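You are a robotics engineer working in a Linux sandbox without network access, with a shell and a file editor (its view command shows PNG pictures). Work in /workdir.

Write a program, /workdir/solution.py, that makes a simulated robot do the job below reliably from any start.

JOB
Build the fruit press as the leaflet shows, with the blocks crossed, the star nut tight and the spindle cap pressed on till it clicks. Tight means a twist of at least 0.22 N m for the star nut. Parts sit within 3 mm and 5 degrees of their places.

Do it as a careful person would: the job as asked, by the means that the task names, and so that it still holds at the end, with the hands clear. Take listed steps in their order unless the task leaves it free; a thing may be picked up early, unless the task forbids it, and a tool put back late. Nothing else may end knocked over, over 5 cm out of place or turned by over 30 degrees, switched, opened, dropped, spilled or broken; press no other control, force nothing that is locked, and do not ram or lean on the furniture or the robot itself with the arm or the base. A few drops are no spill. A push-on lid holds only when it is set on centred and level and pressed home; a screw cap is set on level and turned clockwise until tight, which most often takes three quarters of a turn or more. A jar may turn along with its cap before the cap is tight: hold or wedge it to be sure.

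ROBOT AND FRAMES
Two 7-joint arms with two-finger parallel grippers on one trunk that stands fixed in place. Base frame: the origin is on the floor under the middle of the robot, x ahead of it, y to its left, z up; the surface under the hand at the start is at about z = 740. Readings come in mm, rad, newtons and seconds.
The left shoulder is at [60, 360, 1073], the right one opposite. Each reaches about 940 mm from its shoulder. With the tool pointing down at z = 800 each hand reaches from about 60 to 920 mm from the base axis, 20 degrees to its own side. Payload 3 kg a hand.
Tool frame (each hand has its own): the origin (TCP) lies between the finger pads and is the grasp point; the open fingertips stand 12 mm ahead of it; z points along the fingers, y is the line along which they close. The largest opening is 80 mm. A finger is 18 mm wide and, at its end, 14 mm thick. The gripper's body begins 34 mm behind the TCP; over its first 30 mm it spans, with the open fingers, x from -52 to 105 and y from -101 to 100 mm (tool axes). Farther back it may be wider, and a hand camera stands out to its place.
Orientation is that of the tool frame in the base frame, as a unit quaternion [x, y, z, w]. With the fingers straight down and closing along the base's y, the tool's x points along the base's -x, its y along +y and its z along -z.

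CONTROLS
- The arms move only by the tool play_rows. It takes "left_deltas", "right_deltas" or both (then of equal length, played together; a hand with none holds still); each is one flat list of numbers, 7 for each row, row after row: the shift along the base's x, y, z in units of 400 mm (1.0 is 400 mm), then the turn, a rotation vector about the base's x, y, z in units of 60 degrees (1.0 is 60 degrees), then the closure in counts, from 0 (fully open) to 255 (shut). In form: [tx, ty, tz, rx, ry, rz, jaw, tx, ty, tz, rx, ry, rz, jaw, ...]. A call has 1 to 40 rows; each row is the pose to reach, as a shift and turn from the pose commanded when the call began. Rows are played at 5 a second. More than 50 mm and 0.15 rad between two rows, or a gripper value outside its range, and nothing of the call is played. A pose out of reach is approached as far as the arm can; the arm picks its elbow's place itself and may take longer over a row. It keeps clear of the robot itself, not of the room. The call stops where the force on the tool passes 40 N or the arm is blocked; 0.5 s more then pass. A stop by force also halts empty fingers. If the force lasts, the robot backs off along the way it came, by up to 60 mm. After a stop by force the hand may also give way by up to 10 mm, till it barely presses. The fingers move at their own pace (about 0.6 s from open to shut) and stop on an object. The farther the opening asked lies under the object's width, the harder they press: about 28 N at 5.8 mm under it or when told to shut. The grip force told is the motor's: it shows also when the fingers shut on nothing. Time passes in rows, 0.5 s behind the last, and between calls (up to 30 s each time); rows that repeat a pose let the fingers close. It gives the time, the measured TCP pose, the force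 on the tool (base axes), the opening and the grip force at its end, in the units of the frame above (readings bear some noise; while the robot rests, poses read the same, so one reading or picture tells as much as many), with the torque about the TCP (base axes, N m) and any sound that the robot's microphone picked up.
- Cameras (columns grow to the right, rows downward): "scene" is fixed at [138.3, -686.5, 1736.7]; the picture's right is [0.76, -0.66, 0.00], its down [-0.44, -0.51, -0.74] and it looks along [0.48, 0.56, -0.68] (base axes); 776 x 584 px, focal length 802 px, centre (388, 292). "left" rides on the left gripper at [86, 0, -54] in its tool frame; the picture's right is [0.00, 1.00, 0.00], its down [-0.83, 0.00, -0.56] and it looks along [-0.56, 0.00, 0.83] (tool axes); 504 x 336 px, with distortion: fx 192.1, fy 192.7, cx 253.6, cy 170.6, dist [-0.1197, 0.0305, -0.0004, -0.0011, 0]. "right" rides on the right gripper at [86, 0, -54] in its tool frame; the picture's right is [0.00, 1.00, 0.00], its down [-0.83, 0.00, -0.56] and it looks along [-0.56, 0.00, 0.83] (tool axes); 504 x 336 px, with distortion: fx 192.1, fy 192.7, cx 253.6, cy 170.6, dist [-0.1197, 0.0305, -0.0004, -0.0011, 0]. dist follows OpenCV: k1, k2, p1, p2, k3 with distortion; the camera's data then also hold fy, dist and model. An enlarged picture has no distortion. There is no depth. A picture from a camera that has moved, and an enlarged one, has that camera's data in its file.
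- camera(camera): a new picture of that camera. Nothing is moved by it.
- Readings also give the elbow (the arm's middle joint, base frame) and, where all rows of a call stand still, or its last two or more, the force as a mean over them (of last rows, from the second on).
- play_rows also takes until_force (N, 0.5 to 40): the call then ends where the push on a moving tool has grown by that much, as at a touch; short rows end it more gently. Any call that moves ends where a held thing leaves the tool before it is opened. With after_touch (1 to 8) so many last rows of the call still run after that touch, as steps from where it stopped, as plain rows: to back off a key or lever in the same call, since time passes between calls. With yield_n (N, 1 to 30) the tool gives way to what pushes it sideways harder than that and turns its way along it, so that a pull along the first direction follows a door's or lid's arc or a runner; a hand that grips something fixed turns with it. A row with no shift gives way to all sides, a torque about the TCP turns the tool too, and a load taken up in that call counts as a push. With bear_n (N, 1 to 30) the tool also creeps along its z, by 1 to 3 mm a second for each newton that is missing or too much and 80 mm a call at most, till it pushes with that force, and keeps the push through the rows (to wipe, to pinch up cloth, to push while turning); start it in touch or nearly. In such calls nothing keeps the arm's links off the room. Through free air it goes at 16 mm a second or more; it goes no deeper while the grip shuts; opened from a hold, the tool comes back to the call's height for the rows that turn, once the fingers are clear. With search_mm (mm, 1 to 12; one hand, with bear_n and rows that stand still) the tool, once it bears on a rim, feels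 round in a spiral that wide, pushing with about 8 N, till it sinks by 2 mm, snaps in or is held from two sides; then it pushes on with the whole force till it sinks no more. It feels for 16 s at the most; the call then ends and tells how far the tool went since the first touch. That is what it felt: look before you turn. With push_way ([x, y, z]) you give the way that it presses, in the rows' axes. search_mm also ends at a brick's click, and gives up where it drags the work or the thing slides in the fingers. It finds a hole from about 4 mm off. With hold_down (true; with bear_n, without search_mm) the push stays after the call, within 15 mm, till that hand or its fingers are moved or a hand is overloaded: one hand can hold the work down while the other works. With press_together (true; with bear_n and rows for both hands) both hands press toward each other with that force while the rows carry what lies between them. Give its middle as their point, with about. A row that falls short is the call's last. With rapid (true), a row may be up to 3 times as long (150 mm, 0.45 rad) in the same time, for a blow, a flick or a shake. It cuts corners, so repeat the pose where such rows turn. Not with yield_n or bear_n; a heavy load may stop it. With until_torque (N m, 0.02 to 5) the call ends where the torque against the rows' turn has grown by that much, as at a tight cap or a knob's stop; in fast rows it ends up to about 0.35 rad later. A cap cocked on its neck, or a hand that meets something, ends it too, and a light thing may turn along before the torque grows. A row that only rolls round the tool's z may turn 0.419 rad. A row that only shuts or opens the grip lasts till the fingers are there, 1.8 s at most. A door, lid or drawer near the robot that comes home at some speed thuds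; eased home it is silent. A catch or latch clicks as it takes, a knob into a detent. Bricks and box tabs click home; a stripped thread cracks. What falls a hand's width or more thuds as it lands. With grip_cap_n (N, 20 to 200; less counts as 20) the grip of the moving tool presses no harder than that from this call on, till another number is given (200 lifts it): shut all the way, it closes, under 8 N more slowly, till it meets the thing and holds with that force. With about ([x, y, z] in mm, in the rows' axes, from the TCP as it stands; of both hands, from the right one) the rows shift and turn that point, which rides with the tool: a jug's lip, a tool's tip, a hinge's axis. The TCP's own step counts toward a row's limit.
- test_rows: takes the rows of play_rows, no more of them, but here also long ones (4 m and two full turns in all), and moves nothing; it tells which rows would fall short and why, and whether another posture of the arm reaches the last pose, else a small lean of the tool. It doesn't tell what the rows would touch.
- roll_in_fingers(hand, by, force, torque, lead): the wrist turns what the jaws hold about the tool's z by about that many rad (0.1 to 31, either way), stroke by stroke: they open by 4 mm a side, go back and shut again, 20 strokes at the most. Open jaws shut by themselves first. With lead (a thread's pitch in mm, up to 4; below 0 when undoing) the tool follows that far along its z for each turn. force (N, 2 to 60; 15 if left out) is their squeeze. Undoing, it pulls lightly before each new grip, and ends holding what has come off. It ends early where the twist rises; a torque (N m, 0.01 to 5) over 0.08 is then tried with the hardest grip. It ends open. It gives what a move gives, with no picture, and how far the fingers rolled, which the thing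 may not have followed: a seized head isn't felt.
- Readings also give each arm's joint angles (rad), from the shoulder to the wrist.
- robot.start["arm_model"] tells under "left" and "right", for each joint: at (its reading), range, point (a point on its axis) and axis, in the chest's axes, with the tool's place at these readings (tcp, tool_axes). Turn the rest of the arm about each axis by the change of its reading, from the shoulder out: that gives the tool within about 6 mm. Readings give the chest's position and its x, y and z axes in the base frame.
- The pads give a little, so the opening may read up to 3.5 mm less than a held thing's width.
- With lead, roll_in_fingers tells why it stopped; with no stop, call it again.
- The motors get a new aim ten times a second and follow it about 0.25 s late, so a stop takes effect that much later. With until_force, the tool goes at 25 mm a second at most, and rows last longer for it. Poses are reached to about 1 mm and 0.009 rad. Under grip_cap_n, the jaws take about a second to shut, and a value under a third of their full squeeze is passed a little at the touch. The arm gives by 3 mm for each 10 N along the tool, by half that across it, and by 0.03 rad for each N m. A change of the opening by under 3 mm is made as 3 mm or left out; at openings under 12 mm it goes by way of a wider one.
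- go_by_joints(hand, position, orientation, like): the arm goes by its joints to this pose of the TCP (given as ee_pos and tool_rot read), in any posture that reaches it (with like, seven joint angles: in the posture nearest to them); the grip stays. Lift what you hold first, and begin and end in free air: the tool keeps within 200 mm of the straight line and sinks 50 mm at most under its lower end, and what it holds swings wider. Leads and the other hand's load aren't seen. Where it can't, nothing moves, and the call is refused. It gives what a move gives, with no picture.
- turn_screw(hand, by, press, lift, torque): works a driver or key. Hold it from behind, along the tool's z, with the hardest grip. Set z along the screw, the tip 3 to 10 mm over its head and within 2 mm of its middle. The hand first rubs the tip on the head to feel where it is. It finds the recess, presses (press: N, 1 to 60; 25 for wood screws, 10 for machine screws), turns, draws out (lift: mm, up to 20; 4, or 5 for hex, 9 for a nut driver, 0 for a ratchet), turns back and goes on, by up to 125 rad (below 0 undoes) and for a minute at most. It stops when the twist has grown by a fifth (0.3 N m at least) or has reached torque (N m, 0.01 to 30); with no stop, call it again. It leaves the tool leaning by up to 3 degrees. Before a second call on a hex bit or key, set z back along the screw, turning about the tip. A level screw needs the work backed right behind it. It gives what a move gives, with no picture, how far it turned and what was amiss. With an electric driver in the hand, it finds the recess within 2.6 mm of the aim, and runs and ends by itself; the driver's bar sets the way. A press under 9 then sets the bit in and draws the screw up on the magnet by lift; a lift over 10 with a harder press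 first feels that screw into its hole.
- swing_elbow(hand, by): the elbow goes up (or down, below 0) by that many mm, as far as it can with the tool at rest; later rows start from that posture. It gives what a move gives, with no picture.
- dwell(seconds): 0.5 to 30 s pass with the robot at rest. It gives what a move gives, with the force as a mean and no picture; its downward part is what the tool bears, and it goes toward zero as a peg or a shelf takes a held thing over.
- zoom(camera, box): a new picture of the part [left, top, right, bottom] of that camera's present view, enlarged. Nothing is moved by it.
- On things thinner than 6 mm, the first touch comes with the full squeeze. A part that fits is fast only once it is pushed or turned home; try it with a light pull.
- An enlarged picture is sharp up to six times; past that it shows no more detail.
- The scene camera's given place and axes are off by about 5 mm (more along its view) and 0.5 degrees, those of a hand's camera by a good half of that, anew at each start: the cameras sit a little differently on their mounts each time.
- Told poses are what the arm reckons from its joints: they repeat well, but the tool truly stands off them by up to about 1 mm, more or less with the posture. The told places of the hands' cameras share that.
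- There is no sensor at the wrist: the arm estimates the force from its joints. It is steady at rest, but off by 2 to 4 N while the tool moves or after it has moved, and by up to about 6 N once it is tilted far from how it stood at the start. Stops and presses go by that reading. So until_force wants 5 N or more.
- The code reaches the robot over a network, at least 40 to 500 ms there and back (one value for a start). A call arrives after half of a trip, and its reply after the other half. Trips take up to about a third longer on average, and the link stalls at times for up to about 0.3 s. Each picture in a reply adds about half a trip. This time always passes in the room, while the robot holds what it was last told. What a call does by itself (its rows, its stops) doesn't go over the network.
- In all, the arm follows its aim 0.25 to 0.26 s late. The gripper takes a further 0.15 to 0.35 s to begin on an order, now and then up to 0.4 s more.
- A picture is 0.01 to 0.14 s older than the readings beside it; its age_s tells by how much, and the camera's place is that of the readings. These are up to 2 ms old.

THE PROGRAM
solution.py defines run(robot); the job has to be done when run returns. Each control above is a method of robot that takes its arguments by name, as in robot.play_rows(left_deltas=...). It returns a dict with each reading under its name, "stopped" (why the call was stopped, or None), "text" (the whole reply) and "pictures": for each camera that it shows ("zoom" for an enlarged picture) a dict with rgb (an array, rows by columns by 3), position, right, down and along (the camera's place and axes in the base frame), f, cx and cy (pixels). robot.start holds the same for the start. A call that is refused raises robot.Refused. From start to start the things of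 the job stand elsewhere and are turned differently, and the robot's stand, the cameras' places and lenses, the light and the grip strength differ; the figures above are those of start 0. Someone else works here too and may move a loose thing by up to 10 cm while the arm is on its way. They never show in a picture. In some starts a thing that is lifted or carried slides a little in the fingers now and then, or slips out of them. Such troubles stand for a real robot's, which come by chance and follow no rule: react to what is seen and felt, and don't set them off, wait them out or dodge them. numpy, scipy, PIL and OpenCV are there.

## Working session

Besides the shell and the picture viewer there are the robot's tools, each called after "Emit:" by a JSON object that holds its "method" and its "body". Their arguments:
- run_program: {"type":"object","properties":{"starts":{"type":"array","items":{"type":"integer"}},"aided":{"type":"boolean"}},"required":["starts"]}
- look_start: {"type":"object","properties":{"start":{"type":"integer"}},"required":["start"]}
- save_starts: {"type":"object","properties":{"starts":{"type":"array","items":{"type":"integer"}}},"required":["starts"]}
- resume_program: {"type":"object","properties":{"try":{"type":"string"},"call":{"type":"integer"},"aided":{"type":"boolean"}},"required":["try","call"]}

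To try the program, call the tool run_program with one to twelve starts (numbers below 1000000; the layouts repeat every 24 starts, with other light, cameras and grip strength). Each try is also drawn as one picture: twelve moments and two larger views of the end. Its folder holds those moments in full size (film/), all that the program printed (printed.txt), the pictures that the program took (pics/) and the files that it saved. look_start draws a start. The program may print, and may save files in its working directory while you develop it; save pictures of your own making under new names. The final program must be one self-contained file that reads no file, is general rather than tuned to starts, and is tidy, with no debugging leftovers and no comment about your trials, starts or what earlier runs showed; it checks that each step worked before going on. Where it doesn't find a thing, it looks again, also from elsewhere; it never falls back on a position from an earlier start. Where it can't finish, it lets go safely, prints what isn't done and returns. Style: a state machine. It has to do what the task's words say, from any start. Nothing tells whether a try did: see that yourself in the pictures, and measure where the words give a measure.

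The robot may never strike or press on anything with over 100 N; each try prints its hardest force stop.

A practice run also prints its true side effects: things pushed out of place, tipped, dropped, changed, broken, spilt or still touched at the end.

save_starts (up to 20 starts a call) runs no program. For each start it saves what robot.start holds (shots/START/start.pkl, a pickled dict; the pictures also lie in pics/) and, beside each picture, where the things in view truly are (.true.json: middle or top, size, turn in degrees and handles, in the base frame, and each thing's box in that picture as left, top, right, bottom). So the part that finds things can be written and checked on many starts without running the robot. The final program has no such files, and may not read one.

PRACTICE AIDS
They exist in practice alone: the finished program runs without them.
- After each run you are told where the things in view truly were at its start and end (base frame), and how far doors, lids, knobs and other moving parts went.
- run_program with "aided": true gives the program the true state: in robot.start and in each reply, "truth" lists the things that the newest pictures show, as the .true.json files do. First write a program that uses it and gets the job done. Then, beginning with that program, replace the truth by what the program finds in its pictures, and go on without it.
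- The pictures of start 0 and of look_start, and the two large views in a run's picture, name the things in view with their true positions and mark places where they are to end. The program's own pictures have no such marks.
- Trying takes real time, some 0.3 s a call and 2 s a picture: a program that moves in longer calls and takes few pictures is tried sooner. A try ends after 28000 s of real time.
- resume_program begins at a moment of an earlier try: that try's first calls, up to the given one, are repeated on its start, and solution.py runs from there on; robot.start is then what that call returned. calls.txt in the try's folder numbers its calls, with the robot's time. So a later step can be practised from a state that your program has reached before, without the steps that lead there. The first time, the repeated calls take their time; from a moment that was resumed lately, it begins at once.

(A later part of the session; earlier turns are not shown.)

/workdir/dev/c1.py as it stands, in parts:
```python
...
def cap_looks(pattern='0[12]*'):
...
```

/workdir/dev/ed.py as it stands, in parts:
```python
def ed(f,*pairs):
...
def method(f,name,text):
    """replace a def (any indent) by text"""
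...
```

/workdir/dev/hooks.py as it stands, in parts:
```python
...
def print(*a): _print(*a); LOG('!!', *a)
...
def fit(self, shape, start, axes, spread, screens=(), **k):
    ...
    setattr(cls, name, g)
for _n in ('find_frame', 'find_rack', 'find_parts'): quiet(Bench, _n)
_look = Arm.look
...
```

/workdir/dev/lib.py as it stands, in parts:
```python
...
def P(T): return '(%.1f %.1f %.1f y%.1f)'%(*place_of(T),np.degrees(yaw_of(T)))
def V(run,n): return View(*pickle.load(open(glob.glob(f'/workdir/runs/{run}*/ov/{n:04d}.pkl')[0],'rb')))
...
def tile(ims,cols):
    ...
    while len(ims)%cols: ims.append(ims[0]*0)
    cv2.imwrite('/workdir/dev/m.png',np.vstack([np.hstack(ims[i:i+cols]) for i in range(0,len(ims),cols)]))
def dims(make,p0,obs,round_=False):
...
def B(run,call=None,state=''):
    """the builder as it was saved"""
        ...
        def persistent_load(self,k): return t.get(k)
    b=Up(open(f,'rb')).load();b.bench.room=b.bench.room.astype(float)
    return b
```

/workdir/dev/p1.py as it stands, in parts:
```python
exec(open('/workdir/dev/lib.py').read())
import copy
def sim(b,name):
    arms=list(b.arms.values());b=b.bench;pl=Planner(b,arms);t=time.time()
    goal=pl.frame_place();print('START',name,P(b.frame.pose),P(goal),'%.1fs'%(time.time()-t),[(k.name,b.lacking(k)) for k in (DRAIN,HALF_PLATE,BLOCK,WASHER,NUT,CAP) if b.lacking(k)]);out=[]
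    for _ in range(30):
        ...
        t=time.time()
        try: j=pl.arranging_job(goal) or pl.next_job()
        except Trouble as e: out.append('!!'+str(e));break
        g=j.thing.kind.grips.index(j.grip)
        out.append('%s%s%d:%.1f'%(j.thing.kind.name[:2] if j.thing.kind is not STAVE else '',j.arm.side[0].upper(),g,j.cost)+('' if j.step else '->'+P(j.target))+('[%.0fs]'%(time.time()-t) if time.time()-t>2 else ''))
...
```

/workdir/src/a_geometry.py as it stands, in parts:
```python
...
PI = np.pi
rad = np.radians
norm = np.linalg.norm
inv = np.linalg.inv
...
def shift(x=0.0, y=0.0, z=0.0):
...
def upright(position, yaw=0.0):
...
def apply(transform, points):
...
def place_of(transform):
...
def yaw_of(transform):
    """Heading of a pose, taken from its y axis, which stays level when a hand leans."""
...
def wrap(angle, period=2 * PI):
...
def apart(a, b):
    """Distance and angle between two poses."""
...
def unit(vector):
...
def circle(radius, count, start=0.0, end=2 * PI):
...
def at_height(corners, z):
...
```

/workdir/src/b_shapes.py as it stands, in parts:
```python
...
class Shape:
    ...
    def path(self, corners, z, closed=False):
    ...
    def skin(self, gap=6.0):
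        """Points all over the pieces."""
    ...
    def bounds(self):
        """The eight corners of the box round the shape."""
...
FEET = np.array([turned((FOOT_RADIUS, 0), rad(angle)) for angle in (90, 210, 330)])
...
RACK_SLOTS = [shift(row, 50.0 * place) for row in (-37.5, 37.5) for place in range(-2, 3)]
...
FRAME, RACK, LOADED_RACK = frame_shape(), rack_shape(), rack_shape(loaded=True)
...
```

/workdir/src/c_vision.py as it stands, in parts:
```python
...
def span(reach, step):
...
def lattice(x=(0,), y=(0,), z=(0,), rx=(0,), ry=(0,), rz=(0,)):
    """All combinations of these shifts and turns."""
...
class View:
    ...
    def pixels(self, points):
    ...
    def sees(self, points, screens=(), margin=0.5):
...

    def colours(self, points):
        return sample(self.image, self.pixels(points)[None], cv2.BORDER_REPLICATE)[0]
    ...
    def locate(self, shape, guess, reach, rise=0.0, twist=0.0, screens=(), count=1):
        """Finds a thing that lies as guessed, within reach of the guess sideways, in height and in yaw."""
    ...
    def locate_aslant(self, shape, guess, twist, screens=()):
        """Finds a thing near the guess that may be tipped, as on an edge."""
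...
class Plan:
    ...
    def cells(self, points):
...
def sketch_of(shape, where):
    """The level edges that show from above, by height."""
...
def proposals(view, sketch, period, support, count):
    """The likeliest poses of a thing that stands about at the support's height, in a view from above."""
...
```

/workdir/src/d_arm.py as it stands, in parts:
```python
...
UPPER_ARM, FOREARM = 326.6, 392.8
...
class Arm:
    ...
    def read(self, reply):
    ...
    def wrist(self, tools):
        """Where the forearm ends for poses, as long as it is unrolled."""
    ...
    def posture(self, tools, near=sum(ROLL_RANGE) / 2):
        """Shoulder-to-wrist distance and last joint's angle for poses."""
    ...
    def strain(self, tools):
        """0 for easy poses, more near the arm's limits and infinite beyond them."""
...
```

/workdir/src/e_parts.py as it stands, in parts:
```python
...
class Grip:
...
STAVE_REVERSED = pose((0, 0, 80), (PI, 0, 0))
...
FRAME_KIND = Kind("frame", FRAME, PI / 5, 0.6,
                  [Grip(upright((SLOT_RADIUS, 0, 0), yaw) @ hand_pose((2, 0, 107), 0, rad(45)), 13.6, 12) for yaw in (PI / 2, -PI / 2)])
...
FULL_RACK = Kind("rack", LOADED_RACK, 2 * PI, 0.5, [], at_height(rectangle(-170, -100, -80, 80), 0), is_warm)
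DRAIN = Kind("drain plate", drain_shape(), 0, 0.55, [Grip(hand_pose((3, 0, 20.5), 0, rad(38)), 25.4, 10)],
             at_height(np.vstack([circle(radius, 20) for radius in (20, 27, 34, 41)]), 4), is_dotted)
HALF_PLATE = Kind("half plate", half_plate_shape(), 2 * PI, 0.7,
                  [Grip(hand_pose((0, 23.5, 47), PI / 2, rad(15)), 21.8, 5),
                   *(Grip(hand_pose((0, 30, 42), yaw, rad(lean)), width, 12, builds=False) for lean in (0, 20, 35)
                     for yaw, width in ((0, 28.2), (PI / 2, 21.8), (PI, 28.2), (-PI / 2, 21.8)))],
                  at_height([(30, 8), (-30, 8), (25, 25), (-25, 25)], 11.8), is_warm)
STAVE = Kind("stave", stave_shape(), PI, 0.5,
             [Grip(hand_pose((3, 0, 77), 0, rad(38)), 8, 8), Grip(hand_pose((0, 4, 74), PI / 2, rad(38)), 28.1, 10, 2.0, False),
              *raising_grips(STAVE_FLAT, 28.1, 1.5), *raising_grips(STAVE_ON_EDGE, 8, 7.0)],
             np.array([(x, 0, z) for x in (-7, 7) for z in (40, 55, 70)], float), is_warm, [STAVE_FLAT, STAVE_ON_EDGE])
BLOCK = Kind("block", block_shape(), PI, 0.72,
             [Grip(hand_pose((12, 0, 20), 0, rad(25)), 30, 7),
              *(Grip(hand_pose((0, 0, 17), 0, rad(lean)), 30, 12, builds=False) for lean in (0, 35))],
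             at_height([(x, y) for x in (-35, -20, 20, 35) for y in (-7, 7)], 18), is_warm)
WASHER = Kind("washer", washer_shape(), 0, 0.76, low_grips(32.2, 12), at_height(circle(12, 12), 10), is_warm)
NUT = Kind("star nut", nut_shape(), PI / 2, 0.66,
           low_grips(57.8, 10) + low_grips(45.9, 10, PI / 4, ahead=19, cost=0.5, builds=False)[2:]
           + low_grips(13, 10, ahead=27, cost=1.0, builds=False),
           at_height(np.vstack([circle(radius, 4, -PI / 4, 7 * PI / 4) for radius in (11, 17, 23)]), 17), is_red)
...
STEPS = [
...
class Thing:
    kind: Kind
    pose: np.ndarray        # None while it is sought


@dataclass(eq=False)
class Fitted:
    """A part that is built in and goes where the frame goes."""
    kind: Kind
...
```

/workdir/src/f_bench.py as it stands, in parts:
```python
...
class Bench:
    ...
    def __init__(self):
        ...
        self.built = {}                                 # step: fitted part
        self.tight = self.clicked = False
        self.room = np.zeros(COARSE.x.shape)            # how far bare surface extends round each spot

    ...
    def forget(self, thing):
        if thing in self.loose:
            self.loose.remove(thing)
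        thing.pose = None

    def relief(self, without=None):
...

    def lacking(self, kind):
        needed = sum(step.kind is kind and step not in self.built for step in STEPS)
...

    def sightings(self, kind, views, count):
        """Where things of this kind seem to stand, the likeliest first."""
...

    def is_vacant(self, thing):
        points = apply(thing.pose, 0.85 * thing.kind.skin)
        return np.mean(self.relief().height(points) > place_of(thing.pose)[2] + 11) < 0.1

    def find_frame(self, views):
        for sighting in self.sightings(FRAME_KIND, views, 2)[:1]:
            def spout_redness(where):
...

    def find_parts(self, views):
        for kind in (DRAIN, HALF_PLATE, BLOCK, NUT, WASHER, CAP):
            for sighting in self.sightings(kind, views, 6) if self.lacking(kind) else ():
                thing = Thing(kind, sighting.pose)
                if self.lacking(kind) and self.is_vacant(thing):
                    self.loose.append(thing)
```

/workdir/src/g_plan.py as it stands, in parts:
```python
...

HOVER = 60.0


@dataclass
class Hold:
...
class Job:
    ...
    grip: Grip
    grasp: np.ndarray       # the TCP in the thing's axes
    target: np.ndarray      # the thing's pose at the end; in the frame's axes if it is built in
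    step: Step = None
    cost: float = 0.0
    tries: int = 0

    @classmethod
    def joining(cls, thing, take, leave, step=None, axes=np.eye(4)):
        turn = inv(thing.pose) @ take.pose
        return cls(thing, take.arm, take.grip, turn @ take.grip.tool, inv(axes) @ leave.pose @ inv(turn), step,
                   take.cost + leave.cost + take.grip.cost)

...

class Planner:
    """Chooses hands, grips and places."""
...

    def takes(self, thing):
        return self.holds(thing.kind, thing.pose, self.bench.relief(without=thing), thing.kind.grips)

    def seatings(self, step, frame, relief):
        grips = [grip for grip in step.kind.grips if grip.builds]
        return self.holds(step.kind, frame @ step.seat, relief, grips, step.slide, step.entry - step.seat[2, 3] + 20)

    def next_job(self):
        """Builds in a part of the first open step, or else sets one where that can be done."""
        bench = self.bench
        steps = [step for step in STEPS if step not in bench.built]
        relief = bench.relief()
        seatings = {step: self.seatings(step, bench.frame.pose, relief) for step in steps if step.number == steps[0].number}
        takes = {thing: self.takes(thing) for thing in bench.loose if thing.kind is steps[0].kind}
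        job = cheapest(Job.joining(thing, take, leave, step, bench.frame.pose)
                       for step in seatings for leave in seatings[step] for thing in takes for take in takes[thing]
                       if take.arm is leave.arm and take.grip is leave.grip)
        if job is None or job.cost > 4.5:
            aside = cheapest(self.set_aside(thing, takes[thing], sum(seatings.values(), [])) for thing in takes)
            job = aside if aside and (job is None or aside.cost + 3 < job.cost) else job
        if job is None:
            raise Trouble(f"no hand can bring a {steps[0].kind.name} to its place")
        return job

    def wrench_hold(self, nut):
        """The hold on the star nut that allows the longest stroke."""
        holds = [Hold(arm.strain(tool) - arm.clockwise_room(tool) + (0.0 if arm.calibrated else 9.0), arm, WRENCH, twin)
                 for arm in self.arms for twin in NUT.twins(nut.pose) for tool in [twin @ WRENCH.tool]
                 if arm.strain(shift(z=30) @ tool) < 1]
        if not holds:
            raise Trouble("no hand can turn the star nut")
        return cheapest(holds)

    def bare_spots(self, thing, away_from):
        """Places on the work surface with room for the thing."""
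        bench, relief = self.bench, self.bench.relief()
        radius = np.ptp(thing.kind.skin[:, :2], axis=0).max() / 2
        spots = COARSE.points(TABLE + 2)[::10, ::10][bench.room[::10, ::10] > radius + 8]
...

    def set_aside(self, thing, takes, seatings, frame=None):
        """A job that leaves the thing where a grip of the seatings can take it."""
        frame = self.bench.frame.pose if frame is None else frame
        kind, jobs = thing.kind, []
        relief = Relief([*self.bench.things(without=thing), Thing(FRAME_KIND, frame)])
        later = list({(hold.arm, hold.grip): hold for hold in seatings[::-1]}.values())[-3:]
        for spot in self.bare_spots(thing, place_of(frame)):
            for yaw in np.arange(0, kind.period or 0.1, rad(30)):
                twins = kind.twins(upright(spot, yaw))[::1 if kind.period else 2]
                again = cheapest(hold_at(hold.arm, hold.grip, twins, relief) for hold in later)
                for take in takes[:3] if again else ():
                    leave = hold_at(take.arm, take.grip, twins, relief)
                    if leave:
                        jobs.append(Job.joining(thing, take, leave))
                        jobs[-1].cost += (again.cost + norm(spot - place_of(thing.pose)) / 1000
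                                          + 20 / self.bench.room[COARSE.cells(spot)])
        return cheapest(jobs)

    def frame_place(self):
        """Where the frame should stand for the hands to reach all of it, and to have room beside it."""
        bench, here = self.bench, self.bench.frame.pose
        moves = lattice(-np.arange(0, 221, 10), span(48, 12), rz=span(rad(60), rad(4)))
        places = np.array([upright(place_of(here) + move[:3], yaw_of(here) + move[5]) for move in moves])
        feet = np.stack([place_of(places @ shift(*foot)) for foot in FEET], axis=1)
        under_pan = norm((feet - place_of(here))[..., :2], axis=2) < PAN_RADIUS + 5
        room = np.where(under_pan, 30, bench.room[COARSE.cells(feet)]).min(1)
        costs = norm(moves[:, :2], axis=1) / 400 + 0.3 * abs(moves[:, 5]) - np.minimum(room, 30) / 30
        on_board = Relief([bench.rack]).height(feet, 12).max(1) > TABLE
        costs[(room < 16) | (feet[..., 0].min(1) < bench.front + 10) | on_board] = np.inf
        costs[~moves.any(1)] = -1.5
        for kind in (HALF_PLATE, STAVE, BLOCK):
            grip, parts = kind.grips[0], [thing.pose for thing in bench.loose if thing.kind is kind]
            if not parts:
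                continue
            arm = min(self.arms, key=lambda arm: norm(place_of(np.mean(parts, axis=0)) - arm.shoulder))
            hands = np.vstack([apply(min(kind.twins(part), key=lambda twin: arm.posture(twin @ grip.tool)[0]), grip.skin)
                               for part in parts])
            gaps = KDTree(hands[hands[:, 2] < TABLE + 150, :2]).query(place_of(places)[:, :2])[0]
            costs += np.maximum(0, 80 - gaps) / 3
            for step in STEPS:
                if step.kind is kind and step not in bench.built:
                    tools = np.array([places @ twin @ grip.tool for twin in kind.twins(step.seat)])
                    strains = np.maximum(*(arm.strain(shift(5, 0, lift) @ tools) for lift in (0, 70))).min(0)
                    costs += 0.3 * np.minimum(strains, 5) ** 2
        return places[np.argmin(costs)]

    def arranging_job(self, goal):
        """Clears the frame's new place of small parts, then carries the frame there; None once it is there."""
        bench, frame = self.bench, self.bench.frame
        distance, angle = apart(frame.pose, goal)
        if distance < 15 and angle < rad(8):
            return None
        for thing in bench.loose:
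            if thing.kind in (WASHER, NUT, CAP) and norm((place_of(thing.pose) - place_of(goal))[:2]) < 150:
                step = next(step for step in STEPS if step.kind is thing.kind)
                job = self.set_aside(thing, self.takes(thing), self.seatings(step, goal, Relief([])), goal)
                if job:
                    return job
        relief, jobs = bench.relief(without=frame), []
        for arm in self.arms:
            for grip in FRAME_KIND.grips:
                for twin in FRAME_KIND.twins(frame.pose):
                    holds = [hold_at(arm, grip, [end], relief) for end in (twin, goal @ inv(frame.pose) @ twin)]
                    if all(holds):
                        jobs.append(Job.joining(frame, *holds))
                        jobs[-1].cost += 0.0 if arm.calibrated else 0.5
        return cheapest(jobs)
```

```bash
cd /workdir; export OMP_NUM_THREADS=1 OPENBLAS_NUM_THREADS=1; cat > /tmp/e2.py <<'E'
import sys; sys.path.insert(0,'/workdir/dev')
from ed import *
# ---- bench
ed('f','''        self.tight = self.clicked = False
''','''        self.vanished = []                              # things as they were last thought to stand
        self.tight = self.clicked = False
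''','''            self.loose.remove(thing)
        thing.pose = None''','''            self.loose.remove(thing)
        self.vanished.append(Thing(thing.kind, thing.pose))
        thing.pose = None''')
method('f','sightings','''
    def sightings(self, kind, views, count, lie=None, aslant=False):
        """Where things of this kind seem to rest in that lie, the likeliest first."""
        relief, found, lie = self.relief(), [], lie or kind.lies[0]
        sketch, highest = sketch_of(kind.shape, lie.pose), BOARD + (23 if kind is STAVE else 3)
        for view in views:
            for spot in proposals(view, sketch, lie.period, TABLE + 5, count):
                support = BOARD if kind is FULL_RACK else max(relief.height(place_of(spot)), TABLE + 2)
                guess, screens = view.at_level(spot, support) @ lie.pose, self.screens(place_of(spot))
                if support > highest or view.sees(apply(guess, kind.shape.points), screens).mean() < 0.6:
                    continue
                sighting = view.locate(kind.shape, guess, 4, 8, 0.08 if lie.period else 0, screens)
                if kind.tint is None or kind.tint(view.colours(apply(sighting.pose, kind.spots))):
                    sighting.pose = view.at_level(sighting.pose @ inv(lie.pose), support) @ lie.pose
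                    if aslant and 0.3 < sighting.score < kind.least:
                        sighting = view.locate_aslant(kind.shape, sighting.pose, 0.2 if lie.period else 0, screens)
                    found.append(sighting)
        return sorted((sighting for sighting in found if sighting.score >= kind.least), key=lambda s: -s.score)

    def credit(self, thing, views):
        """How well the thing shows in the best two views; less if such a thing was sought there in vain."""
        shape, middle = thing.kind.shape, thing.middle
        fits = [view.locate(shape, thing.pose, 4, 0, 0.05, self.screens(middle)) for view in views if view.holds(view.pixels(middle))]
        scores = sorted((fit.score for fit in fits if fit.count > 0.5 * max(other.count for other in fits)), reverse=True)
        doubt = any(other.kind is thing.kind and norm(other.middle - middle) < 12 for other in self.vanished)
        return np.mean(scores[:2] or 0.0) - 0.1 * doubt
''')
method('f','is_vacant','''
    def is_vacant(self, thing):
        points = apply(thing.pose, thing.kind.skin)
        inner = thing.middle + 0.85 * (points - thing.middle)
        return np.mean(self.relief().height(inner) > points[:, 2].min() + 11) < 0.1
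''')
method('f','find_parts','''
    def find_parts(self, views):
        """Finds parts that stand upright, staves apart."""
        for kind in (DRAIN, HALF_PLATE, BLOCK, NUT, WASHER, CAP):
            for sighting in self.sightings(kind, views, 6) if self.lacking(kind) else ():
                thing = Thing(kind, sighting.pose)
                if self.lacking(kind) and self.is_vacant(thing):
                    self.loose.append(thing)

    def find_strays(self, kind, views):
        """Finds a part that may have fallen, toppled or come to lean on something."""
        things = [Thing(kind, sighting.pose) for lie in kind.lies
                  for sighting in self.sightings(kind, views, 12, lie, aslant=True)[:8]]
        things = [thing for thing in things if self.is_vacant(thing)]
        if kind is STAVE:
            things += [thing for slot in RACK_SLOTS for thing in [Thing(kind, self.rack.pose @ slot)]
                       if all(norm(other.middle - thing.middle) > 20 for other in self.loose)]
        credits = [self.credit(thing, views) for thing in things]
        if max(credits, default=0.0) > 0.55:
            self.loose.append(things[np.argmax(credits)])
''')
ed('c','''    def colours(self''','''    def at_level(self, where, height):
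        """The pose moved along its line of sight to that height."""
        eye, spot = place_of(self.camera), place_of(where)
        return shift(*(spot - eye) * (height - spot[2]) / (spot[2] - eye[2])) @ where

    def colours(self''')
ed('e','''    pose: np.ndarray        # None while it is sought
''','''    pose: np.ndarray        # None while it is sought

    @property
    def middle(self):
        return apply(self.pose, self.kind.shape.bounds.mean(0))
''')
# ---- plan
ed('g','''    grasp: np.ndarray       # the TCP in the thing's axes
''','''    start: np.ndarray       # the twin of the thing's pose that the grip refers to
''','''    tries: int = 0
''','''    tries: int = 0
    gaugings: int = 0
''')
method('g','joining','''
    def joining(cls, thing, take, leave, step=None, axes=np.eye(4)):
        return cls(thing, take.arm, take.grip, take.pose, inv(axes) @ leave.pose, step, take.cost + leave.cost + take.grip.cost)
''')
method('g','holds','''
    def holds(self, twins, relief, grips, low=0.0, high=HOVER):
        found = (hold_at(arm, grip, twins, relief, low, high) for arm in self.arms for grip in grips)
        return sorted(filter(None, found), key=lambda hold: hold.cost + hold.grip.cost)
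''')
method('g','takes','''
    def takes(self, thing):
        twins = thing.kind.twins(thing.pose) + (STAVE.twins(thing.pose @ STAVE_REVERSED) if thing.kind is STAVE else [])
        return self.holds(twins, self.bench.relief(without=thing), thing.kind.grips)
''')
method('g','seatings','''
    def seatings(self, step, frame, relief, grips=None):
        grips = grips or [grip for grip in step.kind.grips if grip.builds]
        return self.holds(step.kind.twins(frame @ step.seat), relief, grips, step.slide, step.entry - step.seat[2, 3] + 25)
''')
method('g','next_job','''
    def next_job(self):
        """Builds in a part of the first open step, or else sets one where that can be done."""
        bench, relief, steps = self.bench, self.bench.relief(), self.bench.next_steps()
        seatings = {step: self.seatings(step, bench.frame.pose, relief) for step in steps}
        takes = {thing: self.takes(thing) for thing in bench.loose if thing.kind is steps[0].kind}
        job = cheapest(Job.joining(thing, take, leave, step, bench.frame.pose)
                       for step in seatings for leave in seatings[step] for thing in takes for take in takes[thing]
                       if take.arm is leave.arm and take.grip is leave.grip)
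        if job is None or job.cost > 4.5:
            aside = cheapest(self.set_aside(thing, takes[thing], sum(seatings.values(), [])) for thing in takes)
            job = aside if aside and (job is None or aside.cost + 3 < job.cost) else job
        return job

    def reseat(self, job):
        """Chooses the seat anew for a part that is held otherwise than planned. Tells whether there is one."""
        frame, relief = self.bench.frame.pose, self.bench.relief(without=job.thing)
        best = cheapest(Job.joining(job.thing, leave, leave, step, frame) for step in self.bench.next_steps()
                        for leave in self.seatings(step, frame, relief, [job.grip]) if leave.arm is job.arm)
        if best:
            job.step, job.target = best.step, best.target
        return best is not None

    def spare_place(self, job):
        """Where the held thing can be put down on bare surface, or None."""
        relief = self.bench.relief(without=job.thing)
        hold = cheapest(hold_at(job.arm, job.grip, [upright(spot, yaw) @ lie.pose for yaw in np.arange(12) * PI / 6], relief, 5)
                        for spot in self.bare_spots(job.thing, [self.bench.frame.pose]) for lie in job.thing.kind.lies[:1])
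        return hold and hold.pose
''')
method('g','bare_spots','''
    def bare_spots(self, thing, frames):
        """Places on the work surface with room for the thing, away from these poses of the frame."""
        bench, relief = self.bench, self.bench.relief()
        radius = np.ptp(thing.kind.skin[:, :2], axis=0).max() / 2
        spots = COARSE.points(TABLE + 2)[::10, ::10][bench.room[::10, ::10] > radius + 8]
        known = np.array([place_of(other.pose) for other in bench.things()])
        spots = spots[(spots[:, 0] > bench.front + radius) & (spots[:, 0] < apply(bench.rack.pose, RACK.bounds)[:, 0].mean() + 40)
                      & (spots[:, 1] > known[:, 1].min() - 20) & (spots[:, 1] < known[:, 1].max())]
        spots[:, 2] = np.maximum(relief.height(spots), spots[:, 2])
        around = at_height(np.vstack([circle(share * radius, 12) for share in (0.4, 1.0)]), 1.0)
        return [spot for spot in spots if spot[2] <= BOARD and relief.overlap(spot + around, 12) < 0
                and all(norm((spot - place_of(frame))[:2]) > 170 for frame in frames)]
''')
method('g','set_aside','''
    def set_aside(self, thing, takes, seatings, frame=None):
        """A job that leaves the thing where a grip of the seatings can take it, also once the frame has that pose."""
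        frames = [self.bench.frame.pose] + ([] if frame is None else [frame])
        kind, best = thing.kind, None
        relief = Relief([*self.bench.things(without=thing), Thing(FRAME_KIND, frames[-1])])
        later = {(hold.arm, hold.grip): hold.cost + hold.grip.cost for hold in seatings[::-1]}
        for spot in self.bare_spots(thing, frames):
            detour = norm(spot - thing.middle) / 1000 + 20 / self.bench.room[COARSE.cells(spot)]
            for lie in [kind.lies[0], *(lie for lie in kind.lies if lie.slant)]:
                for yaw in np.arange(0, lie.period or 0.1, rad(30)):
                    tipped = upright(spot, yaw) @ pose((0, 0, 6 * abs(lie.slant)), (0, lie.slant, 0)) @ lie.pose
                    job = cheapest(leave and Job.joining(thing, take, leave) for take in takes[:4]
                                   for leave in [hold_at(take.arm, take.grip, kind.twins(tipped), relief)])
                    if job and (best is None or job.cost + detour + min(later.values(), default=np.inf) < best.cost):
                        twins = kind.twins(upright(spot, yaw) @ lie.pose)
                        job.cost += detour + min((cost + again.cost for (arm, grip), cost in later.items()
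                                                  if (again := hold_at(arm, grip, twins, relief))), default=np.inf)
                        best = cheapest([best, job])
        return best
''')
method('g','frame_place','''
    def frame_place(self):
        """Where the frame should be drawn to for the hands to reach all of it, and to have room beside it."""
        bench, here = self.bench, self.bench.frame.pose
        moves = lattice(-np.arange(0, 221, 10), span(42, 7))[:, :3]
        moves = moves[abs(moves[:, 1]) <= -0.6 * moves[:, 0]]
        places = np.array([shift(*move) @ here for move in moves])
        small = [thing for thing in bench.loose if thing.kind in SMALL]
        relief = Relief([thing for thing in bench.things(without=bench.frame) if thing not in small])
        tracks = apply(here, FEET) + np.linspace(0, 1, 12)[:, None, None, None] * moves[:, None]
        room = bench.room[COARSE.cells(tracks)]
        for thing, reach in [(bench.frame, 112), *((thing, 60) for thing in small)]:
            room[norm((tracks - place_of(thing.pose))[..., :2], axis=-1) < reach] = 30
        room = room.min((0, 2))
        slant = wrap(np.arctan2(moves[:, 1], moves[:, 0]) - yaw_of(here), FRAME_KIND.period)
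        costs = norm(moves, axis=1) / 400 * (1 + 3 * abs(slant)) - np.minimum(room, 30) / 30
        costs += [relief.crowding(swept(here, place)) for place in places]
        costs[(room < 16) | (tracks[-1, ..., 0].min(1) < bench.front + 20)] = np.inf
        costs[~moves.any(1)] = -1.5
        for kind in (HALF_PLATE, STAVE, BLOCK):
            grip, parts = kind.grips[0], [thing.pose for thing in bench.loose if thing.kind is kind]
            if not parts:
                continue
            arm = min(self.arms, key=lambda arm: norm(place_of(np.mean(parts, axis=0)) - arm.shoulder))
            hands = np.vstack([apply(min(kind.twins(part), key=lambda twin: arm.posture(twin @ grip.tool)[0]), grip.skin)
                               for part in parts])
            gaps = KDTree(hands[hands[:, 2] < TABLE + 150, :2]).query(place_of(places)[:, :2])[0]
            costs += np.maximum(0, 80 - gaps) / 3
            for step in STEPS:
                if step.kind is kind and step not in bench.built:
                    tools = np.array([places @ twin @ grip.tool for twin in kind.twins(step.seat)])
                    strains = np.maximum(*(arm.strain(shift(8, 0, lift) @ tools) for lift in (0, 75))).min(0)
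                    costs += 0.3 * np.minimum(strains, 5) ** 2
        return places[np.argmin(costs)]
''')
method('g','arranging_job','''
    def arranging_job(self, goal):
        """Clears the frame's way of small parts, then draws the frame to the goal; None once it is there."""
        bench, frame = self.bench, self.bench.frame
        way = place_of(goal - frame.pose) * (1, 1, 0)
        if way[0] > -15:
            return None
        for thing in bench.loose:
            if thing.kind in SMALL and (norm((thing.middle - place_of(goal))[:2]) < 150
                                        or Relief([thing]).overlap(swept(frame.pose, goal), 12) > 0):
                step = next(step for step in STEPS if step.kind is thing.kind)
                job = self.set_aside(thing, self.takes(thing), self.seatings(step, goal, Relief([])), goal)
                if job:
                    return job
        near, far = Relief([thing for thing in bench.things() if thing is not frame]), bench.relief(without=frame)
        jobs = []
        for twin in FRAME_KIND.twins(frame.pose):
            slant = abs(wrap(yaw_of(twin) - np.arctan2(way[1], way[0])))
            for take in self.holds([twin], near, FRAME_KIND.grips) if slant < rad(40) else ():
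                leave = hold_at(take.arm, take.grip, [shift(*way) @ twin], far)
                if leave:
                    grip = Grip(inv(frame.pose) @ twin @ take.grip.tool, take.grip.width, take.grip.slack)
                    cost = take.cost + leave.cost + 4 * slant + (0.0 if take.arm.calibrated else 0.5)
                    jobs.append(Job(frame, take.arm, grip, frame.pose, shift(*way) @ frame.pose, cost=cost))
        return cheapest(jobs)
''')
ed('g','''HOVER = 60.0
''','''HOVER = 60.0
SMALL = (WASHER, NUT, CAP)
UNDERSIDE = FRAME_KIND.skin[FRAME_KIND.skin[:, 2] < 52] + (0, 0, 3)
''','''class Planner:''','''def swept(start, goal):
    """Points that the frame's underside passes through when it is drawn from one pose to the other."""
    return np.vstack([apply(start, UNDERSIDE) + share * place_of(goal - start) * (1, 1, 0) for share in np.linspace(0.1, 1, 10)])


class Planner:''')
ed('f','''    def lacking(self''','''    def next_steps(self):
        """The open steps of the lowest number."""
        steps = [step for step in STEPS if step not in self.built]
        return [step for step in steps if step.number == steps[0].number]

    def lacking(self''')
E
python /tmp/e2.py; sed -i 's/j.thing.kind.grips.index(j.grip)/(j.thing.kind.grips+[j.grip]).index(j.grip)/; s/        except Trouble as e: out.append.*/        except Trouble as e: out.append("!!"+str(e));break\n        if j is None: out.append("!!NONE");break/' dev/p1.py; sed -i 's/j.thing.kind.grips.index(j.grip)/(j.thing.kind.grips + [j.grip]).index(j.grip)/' dev/hooks.py
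python - <<'E'
import re
s=open('/workdir/dev/lib.py').read()
s=s.replace("b.bench.room=b.bench.room.astype(float)","b.bench.room=b.bench.room.astype(float);b.bench.__dict__.setdefault('vanished',[])")
open('/workdir/dev/lib.py','w').write(s)
E
time python dev/p1.py 023
```

```text
Traceback (most recent call last):
  File "/workdir/dev/p1.py", line 20, in <module>
    sim(B(n+'/',int(os.path.basename(f)[:4]),'choose'),n)
    ~~~^^^^^^^^^^^^^^^^^^^^^^^^^^^^^^^^^^^^^^^^^^^^^^^^^^
  File "/workdir/dev/p1.py", line 5, in sim
    goal=pl.frame_place();print('START',name,P(b.frame.pose),P(goal),'%.1fs'%(time.time()-t),[(k.name,b.lacking(k)) for k in (DRAIN,HALF_PLATE,BLOCK,WASHER,NUT,CAP) if b.lacking(k)]);out=[]
  File "/workdir/src/g_plan.py", line 154, in frame_place
    tracks = apply(here, FEET) + np.linspace(0, 1, 12)[:, None, None, None] * moves[:, None]
             ~~~~~^^^^^^^^^^^^
  File "/workdir/src/a_geometry.py", line 44, in apply
    return np.asarray(points, float) @ transform[:3, :3].T + transform[:3, 3]
           ~~~~~~~~~~~~~~~~~~~~~~~~~~^~~~~~~~~~~~~~~~~~~~~
ValueError: matmul: Input operand 1 has a mismatch in its core dimension 0, with gufunc signature (n?,k),(k,m?)->(n?,m?) (size 3 is different from 2)

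real	0m0.629s
user	0m0.443s
sys	0m0.065s
```

```bash
cd /workdir; export OMP_NUM_THREADS=1 OPENBLAS_NUM_THREADS=1; sed -i 's/tracks = apply(here, FEET) +/tracks = apply(here, at_height(FEET, 0)) +/' src/g_plan.py; time python dev/p1.py 023
```

```text
START 023_start24 (746.5 89.3 742.0 y-82.8) (636.5 68.3 742.0 y-82.8) 0.1s []
   frL2:2.2->(636.5 68.3 742.0 y-82.8) drR0:0.8 haR0:2.1 haR12:2.7->(640.0 -220.0 742.0 y60.0) haL0:2.1 L0:0.8 L0:0.8 L0:0.8 L0:0.8 L0:0.8 L0:0.9 L0:0.9 L0:0.9 L0:0.9 L0:3.5 blR0:1.1 blR0:0.9 waL2:0.0 stL6:1.6->(640.0 360.0 750.0 y180.0) stL2:0.0 spL2:0.3
START 023_start25 (741.6 119.4 742.0 y-65.8) (641.6 119.4 742.0 y-65.8) 0.1s []
   frL2:1.0->(641.6 119.4 742.0 y-65.8) drR0:0.8 haR0:2.2 haR12:2.9->(660.0 -220.0 742.0 y60.0) haL0:2.4 L0:0.8 L0:0.8 L0:0.8 L0:0.8 L0:0.8 L0:0.9 L0:0.9 L0:1.1 L0:1.2 L0:2.1 blR0:1.1 blR0:0.4 waL3:0.1 stL5:1.0->(640.0 380.0 750.0 y-150.0) stL2:0.0 spL3:1.2
START 023_start26 (745.9 -21.4 742.0 y-101.4) (625.9 -35.4 742.0 y-101.4) 0.1s []
   frR2:1.2->(625.9 -35.4 742.0 y-101.4) drR0:0.8 haR0:2.0 haR12:2.6->(660.0 -380.0 742.0 y-150.0) haR0:2.1 R0:0.8 L0:0.8 L0:0.8 L0:0.8 L0:0.8 L0:0.8 L0:0.9 L0:0.9 L0:0.9 L0:1.8 blR0:1.1 blR0:0.4 waL4:0.6 stL2:0.0 spL2:0.3
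START 023_start27 (733.8 -53.7 742.0 y-91.5) (633.8 -32.7 742.0 y-91.5) 0.1s []
   waL2:0.6->(640.0 180.0 750.0 y-135.0) frL2:1.9->(633.8 -32.7 742.0 y-91.5) drR0:0.8 haR0:2.1 haR12:2.6->(660.0 -380.0 742.0 y-150.0) haR0:2.1 L0:0.8 L0:0.8 L0:0.8 L0:0.8 L0:0.8 L0:0.9 L0:0.9 L0:0.9 L0:1.6 L0:3.3 blR0:1.1 blR0:0.3 waL2:0.0 stL3:0.4 spR2:0.3
START 023_start28 (731.0 107.0 742.0 y-92.1) (641.0 65.0 742.0 y-92.1) 0.1s []
   frL2:1.9->(641.0 65.0 742.0 y-92.1) drR0:0.8 haR0:2.1 haR12:3.2->(660.0 -240.0 742.0 y60.0) haL0:2.7 L0:0.8 L0:0.8 L0:0.8 L0:0.8 L0:0.8 L0:0.9 L0:0.9 L0:1.4 L0:1.8 L0:2.1 blR0:1.1 blR0:1.3 waL3:1.1 stL2:0.0 spL3:0.8
START 023_start29 (748.8 -30.4 742.0 y-94.4) (638.8 -37.4 742.0 y-94.4) 0.1s []
   frR2:1.4->(638.8 -37.4 742.0 y-94.4) drR0:0.8 haR0:2.0 haR12:2.6->(660.0 -380.0 742.0 y-150.0) haR0:2.1 L0:0.8 L0:0.8 L0:0.8 L0:0.8 L0:0.8 L0:0.9 L0:0.9 L0:0.9 L0:1.6 L0:2.8 blR0:1.2 blR0:0.3 waL2:0.0 stL2:0.0 spL2:0.3
START 023_start30 (756.7 177.8 742.0 y-74.5) (656.7 156.8 742.0 y-74.5) 0.1s []
   spL2:0.7->(660.0 500.0 750.0 y-150.0)[3s] frL2:1.7->(656.7 156.8 742.0 y-74.5) drR0:0.8 haR0:2.7 haR12:2.6->(660.0 -160.0 742.0 y90.0) haL0:2.1 L0:0.8 L0:0.8 L0:0.8 L0:0.8 L0:0.8 L0:0.9 L0:0.9 L0:0.9 L0:1.1 L0:3.2 blR0:0.8 blR0:0.7 waL2:0.0 stL2:0.0 spL2:0.3
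START 023_start31 (738.9 59.5 742.0 y-90.1) (638.9 45.5 742.0 y-90.1) 0.1s []
   frR2:2.2->(638.9 45.5 742.0 y-90.1) drR0:0.8 haR0:2.1 haR12:3.0->(660.0 -260.0 742.0 y-150.0) haR0:2.5 L0:0.8 L0:0.8 L0:0.8 L0:0.8 L0:0.8 L0:0.8 L0:0.9 L0:0.9 L0:1.0 L0:2.4 blR0:1.1 blR0:0.8 waL2:0.0 stL5:2.9->(660.0 280.0 750.0 y-150.0) stL2:0.0 spL2:0.3
START 023_start32 (754.7 51.0 742.0 y-77.3) (644.7 51.0 742.0 y-77.3) 0.1s []
   frL2:1.4->(644.7 51.0 742.0 y-77.3) drR0:0.8 haR0:2.1 haR12:3.4->(660.0 -280.0 742.0 y-150.0) haR0:2.9 L0:0.8 L0:0.8 L0:0.8 L0:0.8 L0:0.9 L0:0.9 L0:0.9 L0:0.9 L0:2.4 L0:2.0->(620.0 280.0 750.0 y-150.0) R0:1.3 blR0:0.8 blR0:0.4 waL2:0.0 stL3:0.5 spL3:1.1
START 023_start33 (732.2 -43.9 742.0 y-92.0) (632.2 -36.9 742.0 y-92.0) 0.1s []
   spL1:0.8->(640.0 180.0 750.0 y-30.0)[3s] frR2:2.2->(632.2 -36.9 742.0 y-92.0) drR0:0.8 haR0:2.0 haR12:2.6->(660.0 -380.0 742.0 y-150.0) haR0:2.1 L0:0.8 L0:0.8 L0:0.8 L0:0.8 L0:0.8 L0:0.9 L0:0.9 L0:0.9 L0:1.6 L0:4.5 blR0:0.8 blR0:0.3 waL3:0.7 stL6:4.2->(640.0 240.0 750.0 y-120.0) stL2:0.0 spL2:0.3
START 023_start34 (748.7 16.1 742.0 y-96.7) (618.7 9.1 742.0 y-96.7) 0.1s []
   stL2:0.6->(620.0 220.0 750.0 y-150.0) frR2:2.0->(618.7 9.1 742.0 y-96.7) drR0:0.8 haR0:2.0 haR12:2.6->(660.0 -320.0 742.0 y-150.0) haR0:2.1 L0:0.8 L0:0.8 L0:0.8 L0:0.8 L0:0.8 L0:0.8 L0:0.9 L0:1.3 L0:2.0 L0:2.1 blR0:1.1 blR0:0.4 waL2:0.0 stL2:0.0 spL2:0.3
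START 023_start35 (749.6 43.2 742.0 y-95.7) (629.6 22.2 742.0 y-95.7) 0.1s []
   frR2:1.7->(629.6 22.2 742.0 y-95.7) drR0:0.8 haR0:2.3 haR12:2.6->(680.0 -280.0 742.0 y-150.0) haR0:2.1 L0:0.8 L0:0.8 L0:0.8 L0:0.8 L0:0.8 L0:0.8 L0:0.9 L0:1.4 L0:1.9 L0:2.1 blR0:1.2 blR0:0.5 waL3:0.1 stL5:1.4->(620.0 320.0 750.0 y-150.0) stL2:0.0 spL2:0.3
real	1m4.814s
user	0m59.046s
sys	0m5.636s
```

```bash
cd /workdir; export OMP_NUM_THREADS=1 OPENBLAS_NUM_THREADS=1; grep -h "== PICK" runs/023_start2[458]/log.txt runs/023_start35/log.txt | awk '{print $6,$7,$8,$9,$10,$NF}' | sed 's/([^ ]*//g' | tr '\n' ';' | sed 's/stave left grip 0/L/g; s/grip //g' | cut -c1-1500; echo; cat > dev/p2.py <<'E'
exec(open('/workdir/dev/lib.py').read())
def parts(arm,T):
    s,r=arm.posture(T);axis,line=T[:3,2],unit(arm.wrist(T)-arm.shoulder)
    bend=np.arccos(axis@line)-np.arccos(np.clip((FOREARM**2+s*s-UPPER_ARM**2)/(2*FOREARM*s),-1,1))
    return 'st%.0f roll%.2f bend%.2f swing%.2f =%.1f'%(s,r,bend,abs(unit(np.cross(axis,line))[2]),arm.strain(T))
for n in sys.argv[1:]:
    f=sorted(glob.glob('/workdir/runs/'+n+'/st/*_choose.pkl'))[0];B_=B(n+'/',int(os.path.basename(f)[:4]),'choose')
    b=B_.bench;pl=Planner(b,list(B_.arms.values()));goal=pl.frame_place()
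    for _ in range(30):
        if len(b.built)==len(STEPS): break
        j=pl.arranging_job(goal) or pl.next_job()
        if j.cost>1.6 and j.thing.kind is not HALF_PLATE:
            e=(b.frame.pose@j.target if j.step else j.target)@j.grip.tool
            print(n,j.thing.kind.name,'%.1f'%j.cost,P(j.start),parts(j.arm,j.start@j.grip.tool),'|',P(e),parts(j.arm,e),'up',parts(j.arm,shift(z=79)@e))
        if j.step: b.loose.remove(j.thing);b.built[j.step]=Fitted(j.thing.kind,b.frame,shift(z=-11*(j.step is NUT_STEP))@j.target)
        else: j.thing.pose=j.target
E
python dev/p2.py 023_start24 023_start33 023_start30
```

```text
frame left 1  0.0;drain plate right 0 0.8;half plate right 0 2.1;half plate right 12 0.5;half plate right 0 2.9;L  0.8;L  0.8;L  0.8;L  0.8;L  0.8;L  0.9;L  0.9;L  0.9;L  1.0;L  1.4;block right 0  1.1;block right 0  1.2;washer left 2  0.0;star nut left 6 1.5;star nut left 2 0.0;spindle cap left 2 0.3;frame left 0  0.0;drain plate right 0 0.8;drain plate right 0 0.8;half plate right 0 2.2;half plate right 12 0.5;half plate right 0 2.7;L  0.8;L  0.8;L  0.8;L  0.8;L  0.9;L  0.9;L  0.8;L  0.9;L  1.1;L  1.4;block right 0  2.3;block right 0  1.0;washer left 2  0.0;star nut left 5 1.0;star nut left 5 1.0;star nut left 5 1.0;star nut left 5 1.0;star nut left 5 1.0;star nut left 5 1.0;star nut left 5 1.0;star nut left 5 1.0;star nut left 5 1.0;star nut left 5 1.0;star nut left 5 1.0;star nut left 5 1.0;star nut left 5 1.0;star nut left 5 1.0;star nut left 5 1.0;star nut left 5 1.0;star nut left 5 1.0;frame left 2  0.0;drain plate right 0 0.8;half plate right 0 2.1;half plate right 12 0.5;half plate right 0 2.4;L  0.8;L  0.8;L  0.8;L  0.8;L  0.8;L  0.8;L  0.9;L  0.9;L  1.6;L  1.7;block right 0  1.2;block right 0  1.1;washer left 4  0.3;star nut left 2 0.0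;spindle cap left 3 0.8;frame left 2  0.0;drain plate right 0 0.8;half plate right 0 2.3;half plate right 12 0.5;half plate right 0 2.1;L  0.8;L  0.8;L  0.8;L  0.8;L  0.8;L  0.8;L  0.9;L  0.9;L  0.9;L  1.3;L  1.3;block right 0  1.1;block right 0  0.4;washer left 3  0.1;star nut left 5 1.4;star nut left 2 0.0;spindle cap left 2 0.3;

023_start24 frame 2.2 (746.5 89.3 742.0 y-82.8) st645 roll-1.20 bend1.38 swing0.66 =0.1 | (580.4 76.9 849.0 y-100.8) st572 roll-1.10 bend1.30 swing0.63 =0.0 up st570 roll-1.18 bend1.40 swing0.65 =0.0
023_start24 stave 3.5 (740.7 484.0 750.0 y-179.8) st513 roll-3.45 bend-0.03 swing0.19 =0.0 | (686.5 95.1 878.5 y115.2) st515 roll2.12 bend0.36 swing0.52 =1.7 up st511 roll2.20 bend0.48 swing0.50 =2.5
023_start33 frame 2.2 (732.2 -43.9 742.0 y-92.0) st645 roll-1.23 bend1.36 swing0.67 =0.1 | (577.1 -50.5 849.0 y106.0) st575 roll-1.14 bend1.27 swing0.64 =0.0 up st573 roll-1.22 bend1.37 swing0.66 =0.1
023_start33 stave 1.6 (741.9 340.7 750.0 y179.9) st502 roll-3.09 bend-0.08 swing0.03 =0.0 | (578.5 -55.4 878.5 y-74.0) st697 roll-0.61 bend1.93 swing0.35 =0.6 up st703 roll-0.66 bend2.07 swing0.38 =0.8
023_start33 stave 4.5 (816.9 340.6 750.0 y179.9) st575 roll-3.10 bend0.09 swing0.03 =0.0 | (685.8 -18.4 878.5 y106.0) st567 roll2.12 bend0.47 swing0.53 =1.6 up st564 roll2.19 bend0.58 swing0.50 =2.4
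023_start33 star nut 4.2 (896.8 89.3 742.0 y127.9) st709 roll-2.87 bend0.70 swing0.13 =0.9 | (644.9 221.6 766.8 y-75.0) st577 roll-0.93 bend1.12 swing0.38 =0.0 up st569 roll-0.98 bend1.23 swing0.39 =0.0
023_start30 frame 1.7 (756.7 177.8 742.0 y-74.5) st632 roll-1.18 bend1.37 swing0.65 =0.0 | (600.0 157.4 849.0 y-92.5) st558 roll-1.09 bend1.28 swing0.63 =0.0 up st556 roll-1.18 bend1.38 swing0.65 =0.0
023_start30 stave 3.2 (748.0 537.9 750.0 y179.8) st532 roll-3.58 bend0.03 swing0.26 =0.5 | (705.6 185.6 878.5 y-56.5) st693 roll-0.71 bend1.87 swing0.40 =0.5 up st698 roll-0.76 bend2.00 swing0.42 =0.7
```

```bash
cd /workdir; export OMP_NUM_THREADS=1 OPENBLAS_NUM_THREADS=1; sed -i 's/bench.front + 20)\]/bench.front + 10)]/' src/g_plan.py; cat > dev/c2.py <<'E'
exec(open('/workdir/dev/c1.py').read().split("if __name__")[0])
for r,fits in cap_looks('02[0-3]*'):
    n=min(fits);v=V(r,n);spot=fits[n][1]+(3,-4,0);t=time.time()
    S=[v.locate(CAP.shape,upright(spot)@lie.pose,15,10,lie.period/2,(),3) for lie in CAP.lies]
    print(r,n,' | '.join('%.2f/%d e%.0f %s'%(s.score,s.count,s.evidence,np.round(place_of(s.pose@inv(l.pose))-fits[n][1])) for s,l in zip(S,CAP.lies)),'%.1fs'%(time.time()-t))
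b=B('023_start25/',None,'pick');
for f in sorted(glob.glob('runs/023_start25/st/*_pick.pkl')):
    c=int(os.path.basename(f)[:4])
    if 395<c<425:
        b=B('023_start25/',c,'pick');th=b.job.thing
        if th.kind is not NUT: continue
        n=min(int(os.path.basename(x)[:4]) for x in glob.glob('runs/023_start25/ov/*.pkl') if int(os.path.basename(x)[:4])>c)
        v=V('023_start25',n);s=v.locate(NUT.shape,th.pose,15,10,0.2,(),4);t=time.time();a=v.locate_aslant(NUT.shape,s.pose,0.2)
        print(c,n,'%.2f'%s.score,P(s.pose),'%.2f'%a.score,place_of(a.pose),np.degrees(np.arccos(a.pose[2,2])),a.pose[:3,2],'%.1fs'%(time.time()-t))
E
python dev/c2.py
```

```text
022_start5 519 0.90/90 e45 [ 0.  0. -0.] | 0.70/121 e37 [ 0.  0. -5.] | 0.46/87 e5 [  1.  -7. -17.] 4.2s
023_start24 540 0.93/91 e49 [-0.  0. -0.] | 0.70/122 e36 [-0.  0. -5.] | 0.39/88 e-1 [  9.  -1. -19.] 4.1s
023_start26 555 0.96/91 e51 [-0.  0.  0.] | 0.73/121 e40 [ 0.  0. -4.] | 0.41/123 e1 [ -8.  -5. -16.] 4.8s
023_start27 531 0.82/91 e39 [0. 0. 0.] | 0.87/122 e57 [-0.  0. -5.] | 0.47/123 e9 [ 4. -2. 23.] 5.1s
023_start28 512 0.93/89 e47 [ 0. -0. -0.] | 0.68/120 e34 [ 0. -0. -4.] | 0.47/123 e9 [ 4.  0. 10.] 4.9s
023_start30 28 0.94/90 e49 [ 0. -0.  0.] | 0.70/121 e37 [ 0. -0. -4.] | 0.40/86 e-0 [ 1.  2. -4.] 3.7s
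023_start31 532 0.93/90 e48 [ 0. -0. -0.] | 0.71/121 e38 [ 0. -0. -5.] | 0.40/92 e0 [-5. 12.  5.] 3.9s
023_start32 591 0.93/88 e47 [-0.  0.  0.] | 0.69/119 e34 [-0.  0. -4.] | 0.41/123 e1 [ 4. -9. -8.] 4.7s
023_start33 27 0.84/90 e40 [ 0. -0. -0.] | 0.62/121 e27 [-0. -0. -5.] | 0.45/91 e5 [ 0.  2. -4.] 4.0s
023_start35 570 0.98/90 e52 [ 0.  0. -0.] | 0.73/121 e40 [ 0.  0. -5.] | 0.44/87 e3 [  6.   1. -15.] 4.4s
403 406 0.42 (538.0 392.4 730.5 y37.2) 0.79 [546.37 391.72 743.36] 11.986655009116994 [-0.21  0.02  0.98] 1.0s
417 419 0.42 (538.3 392.4 730.4 y37.1) 0.44 [540.07 392.15 733.03] 3.063989731971274 [-0.05  0.02  1.  ] 1.0s
```

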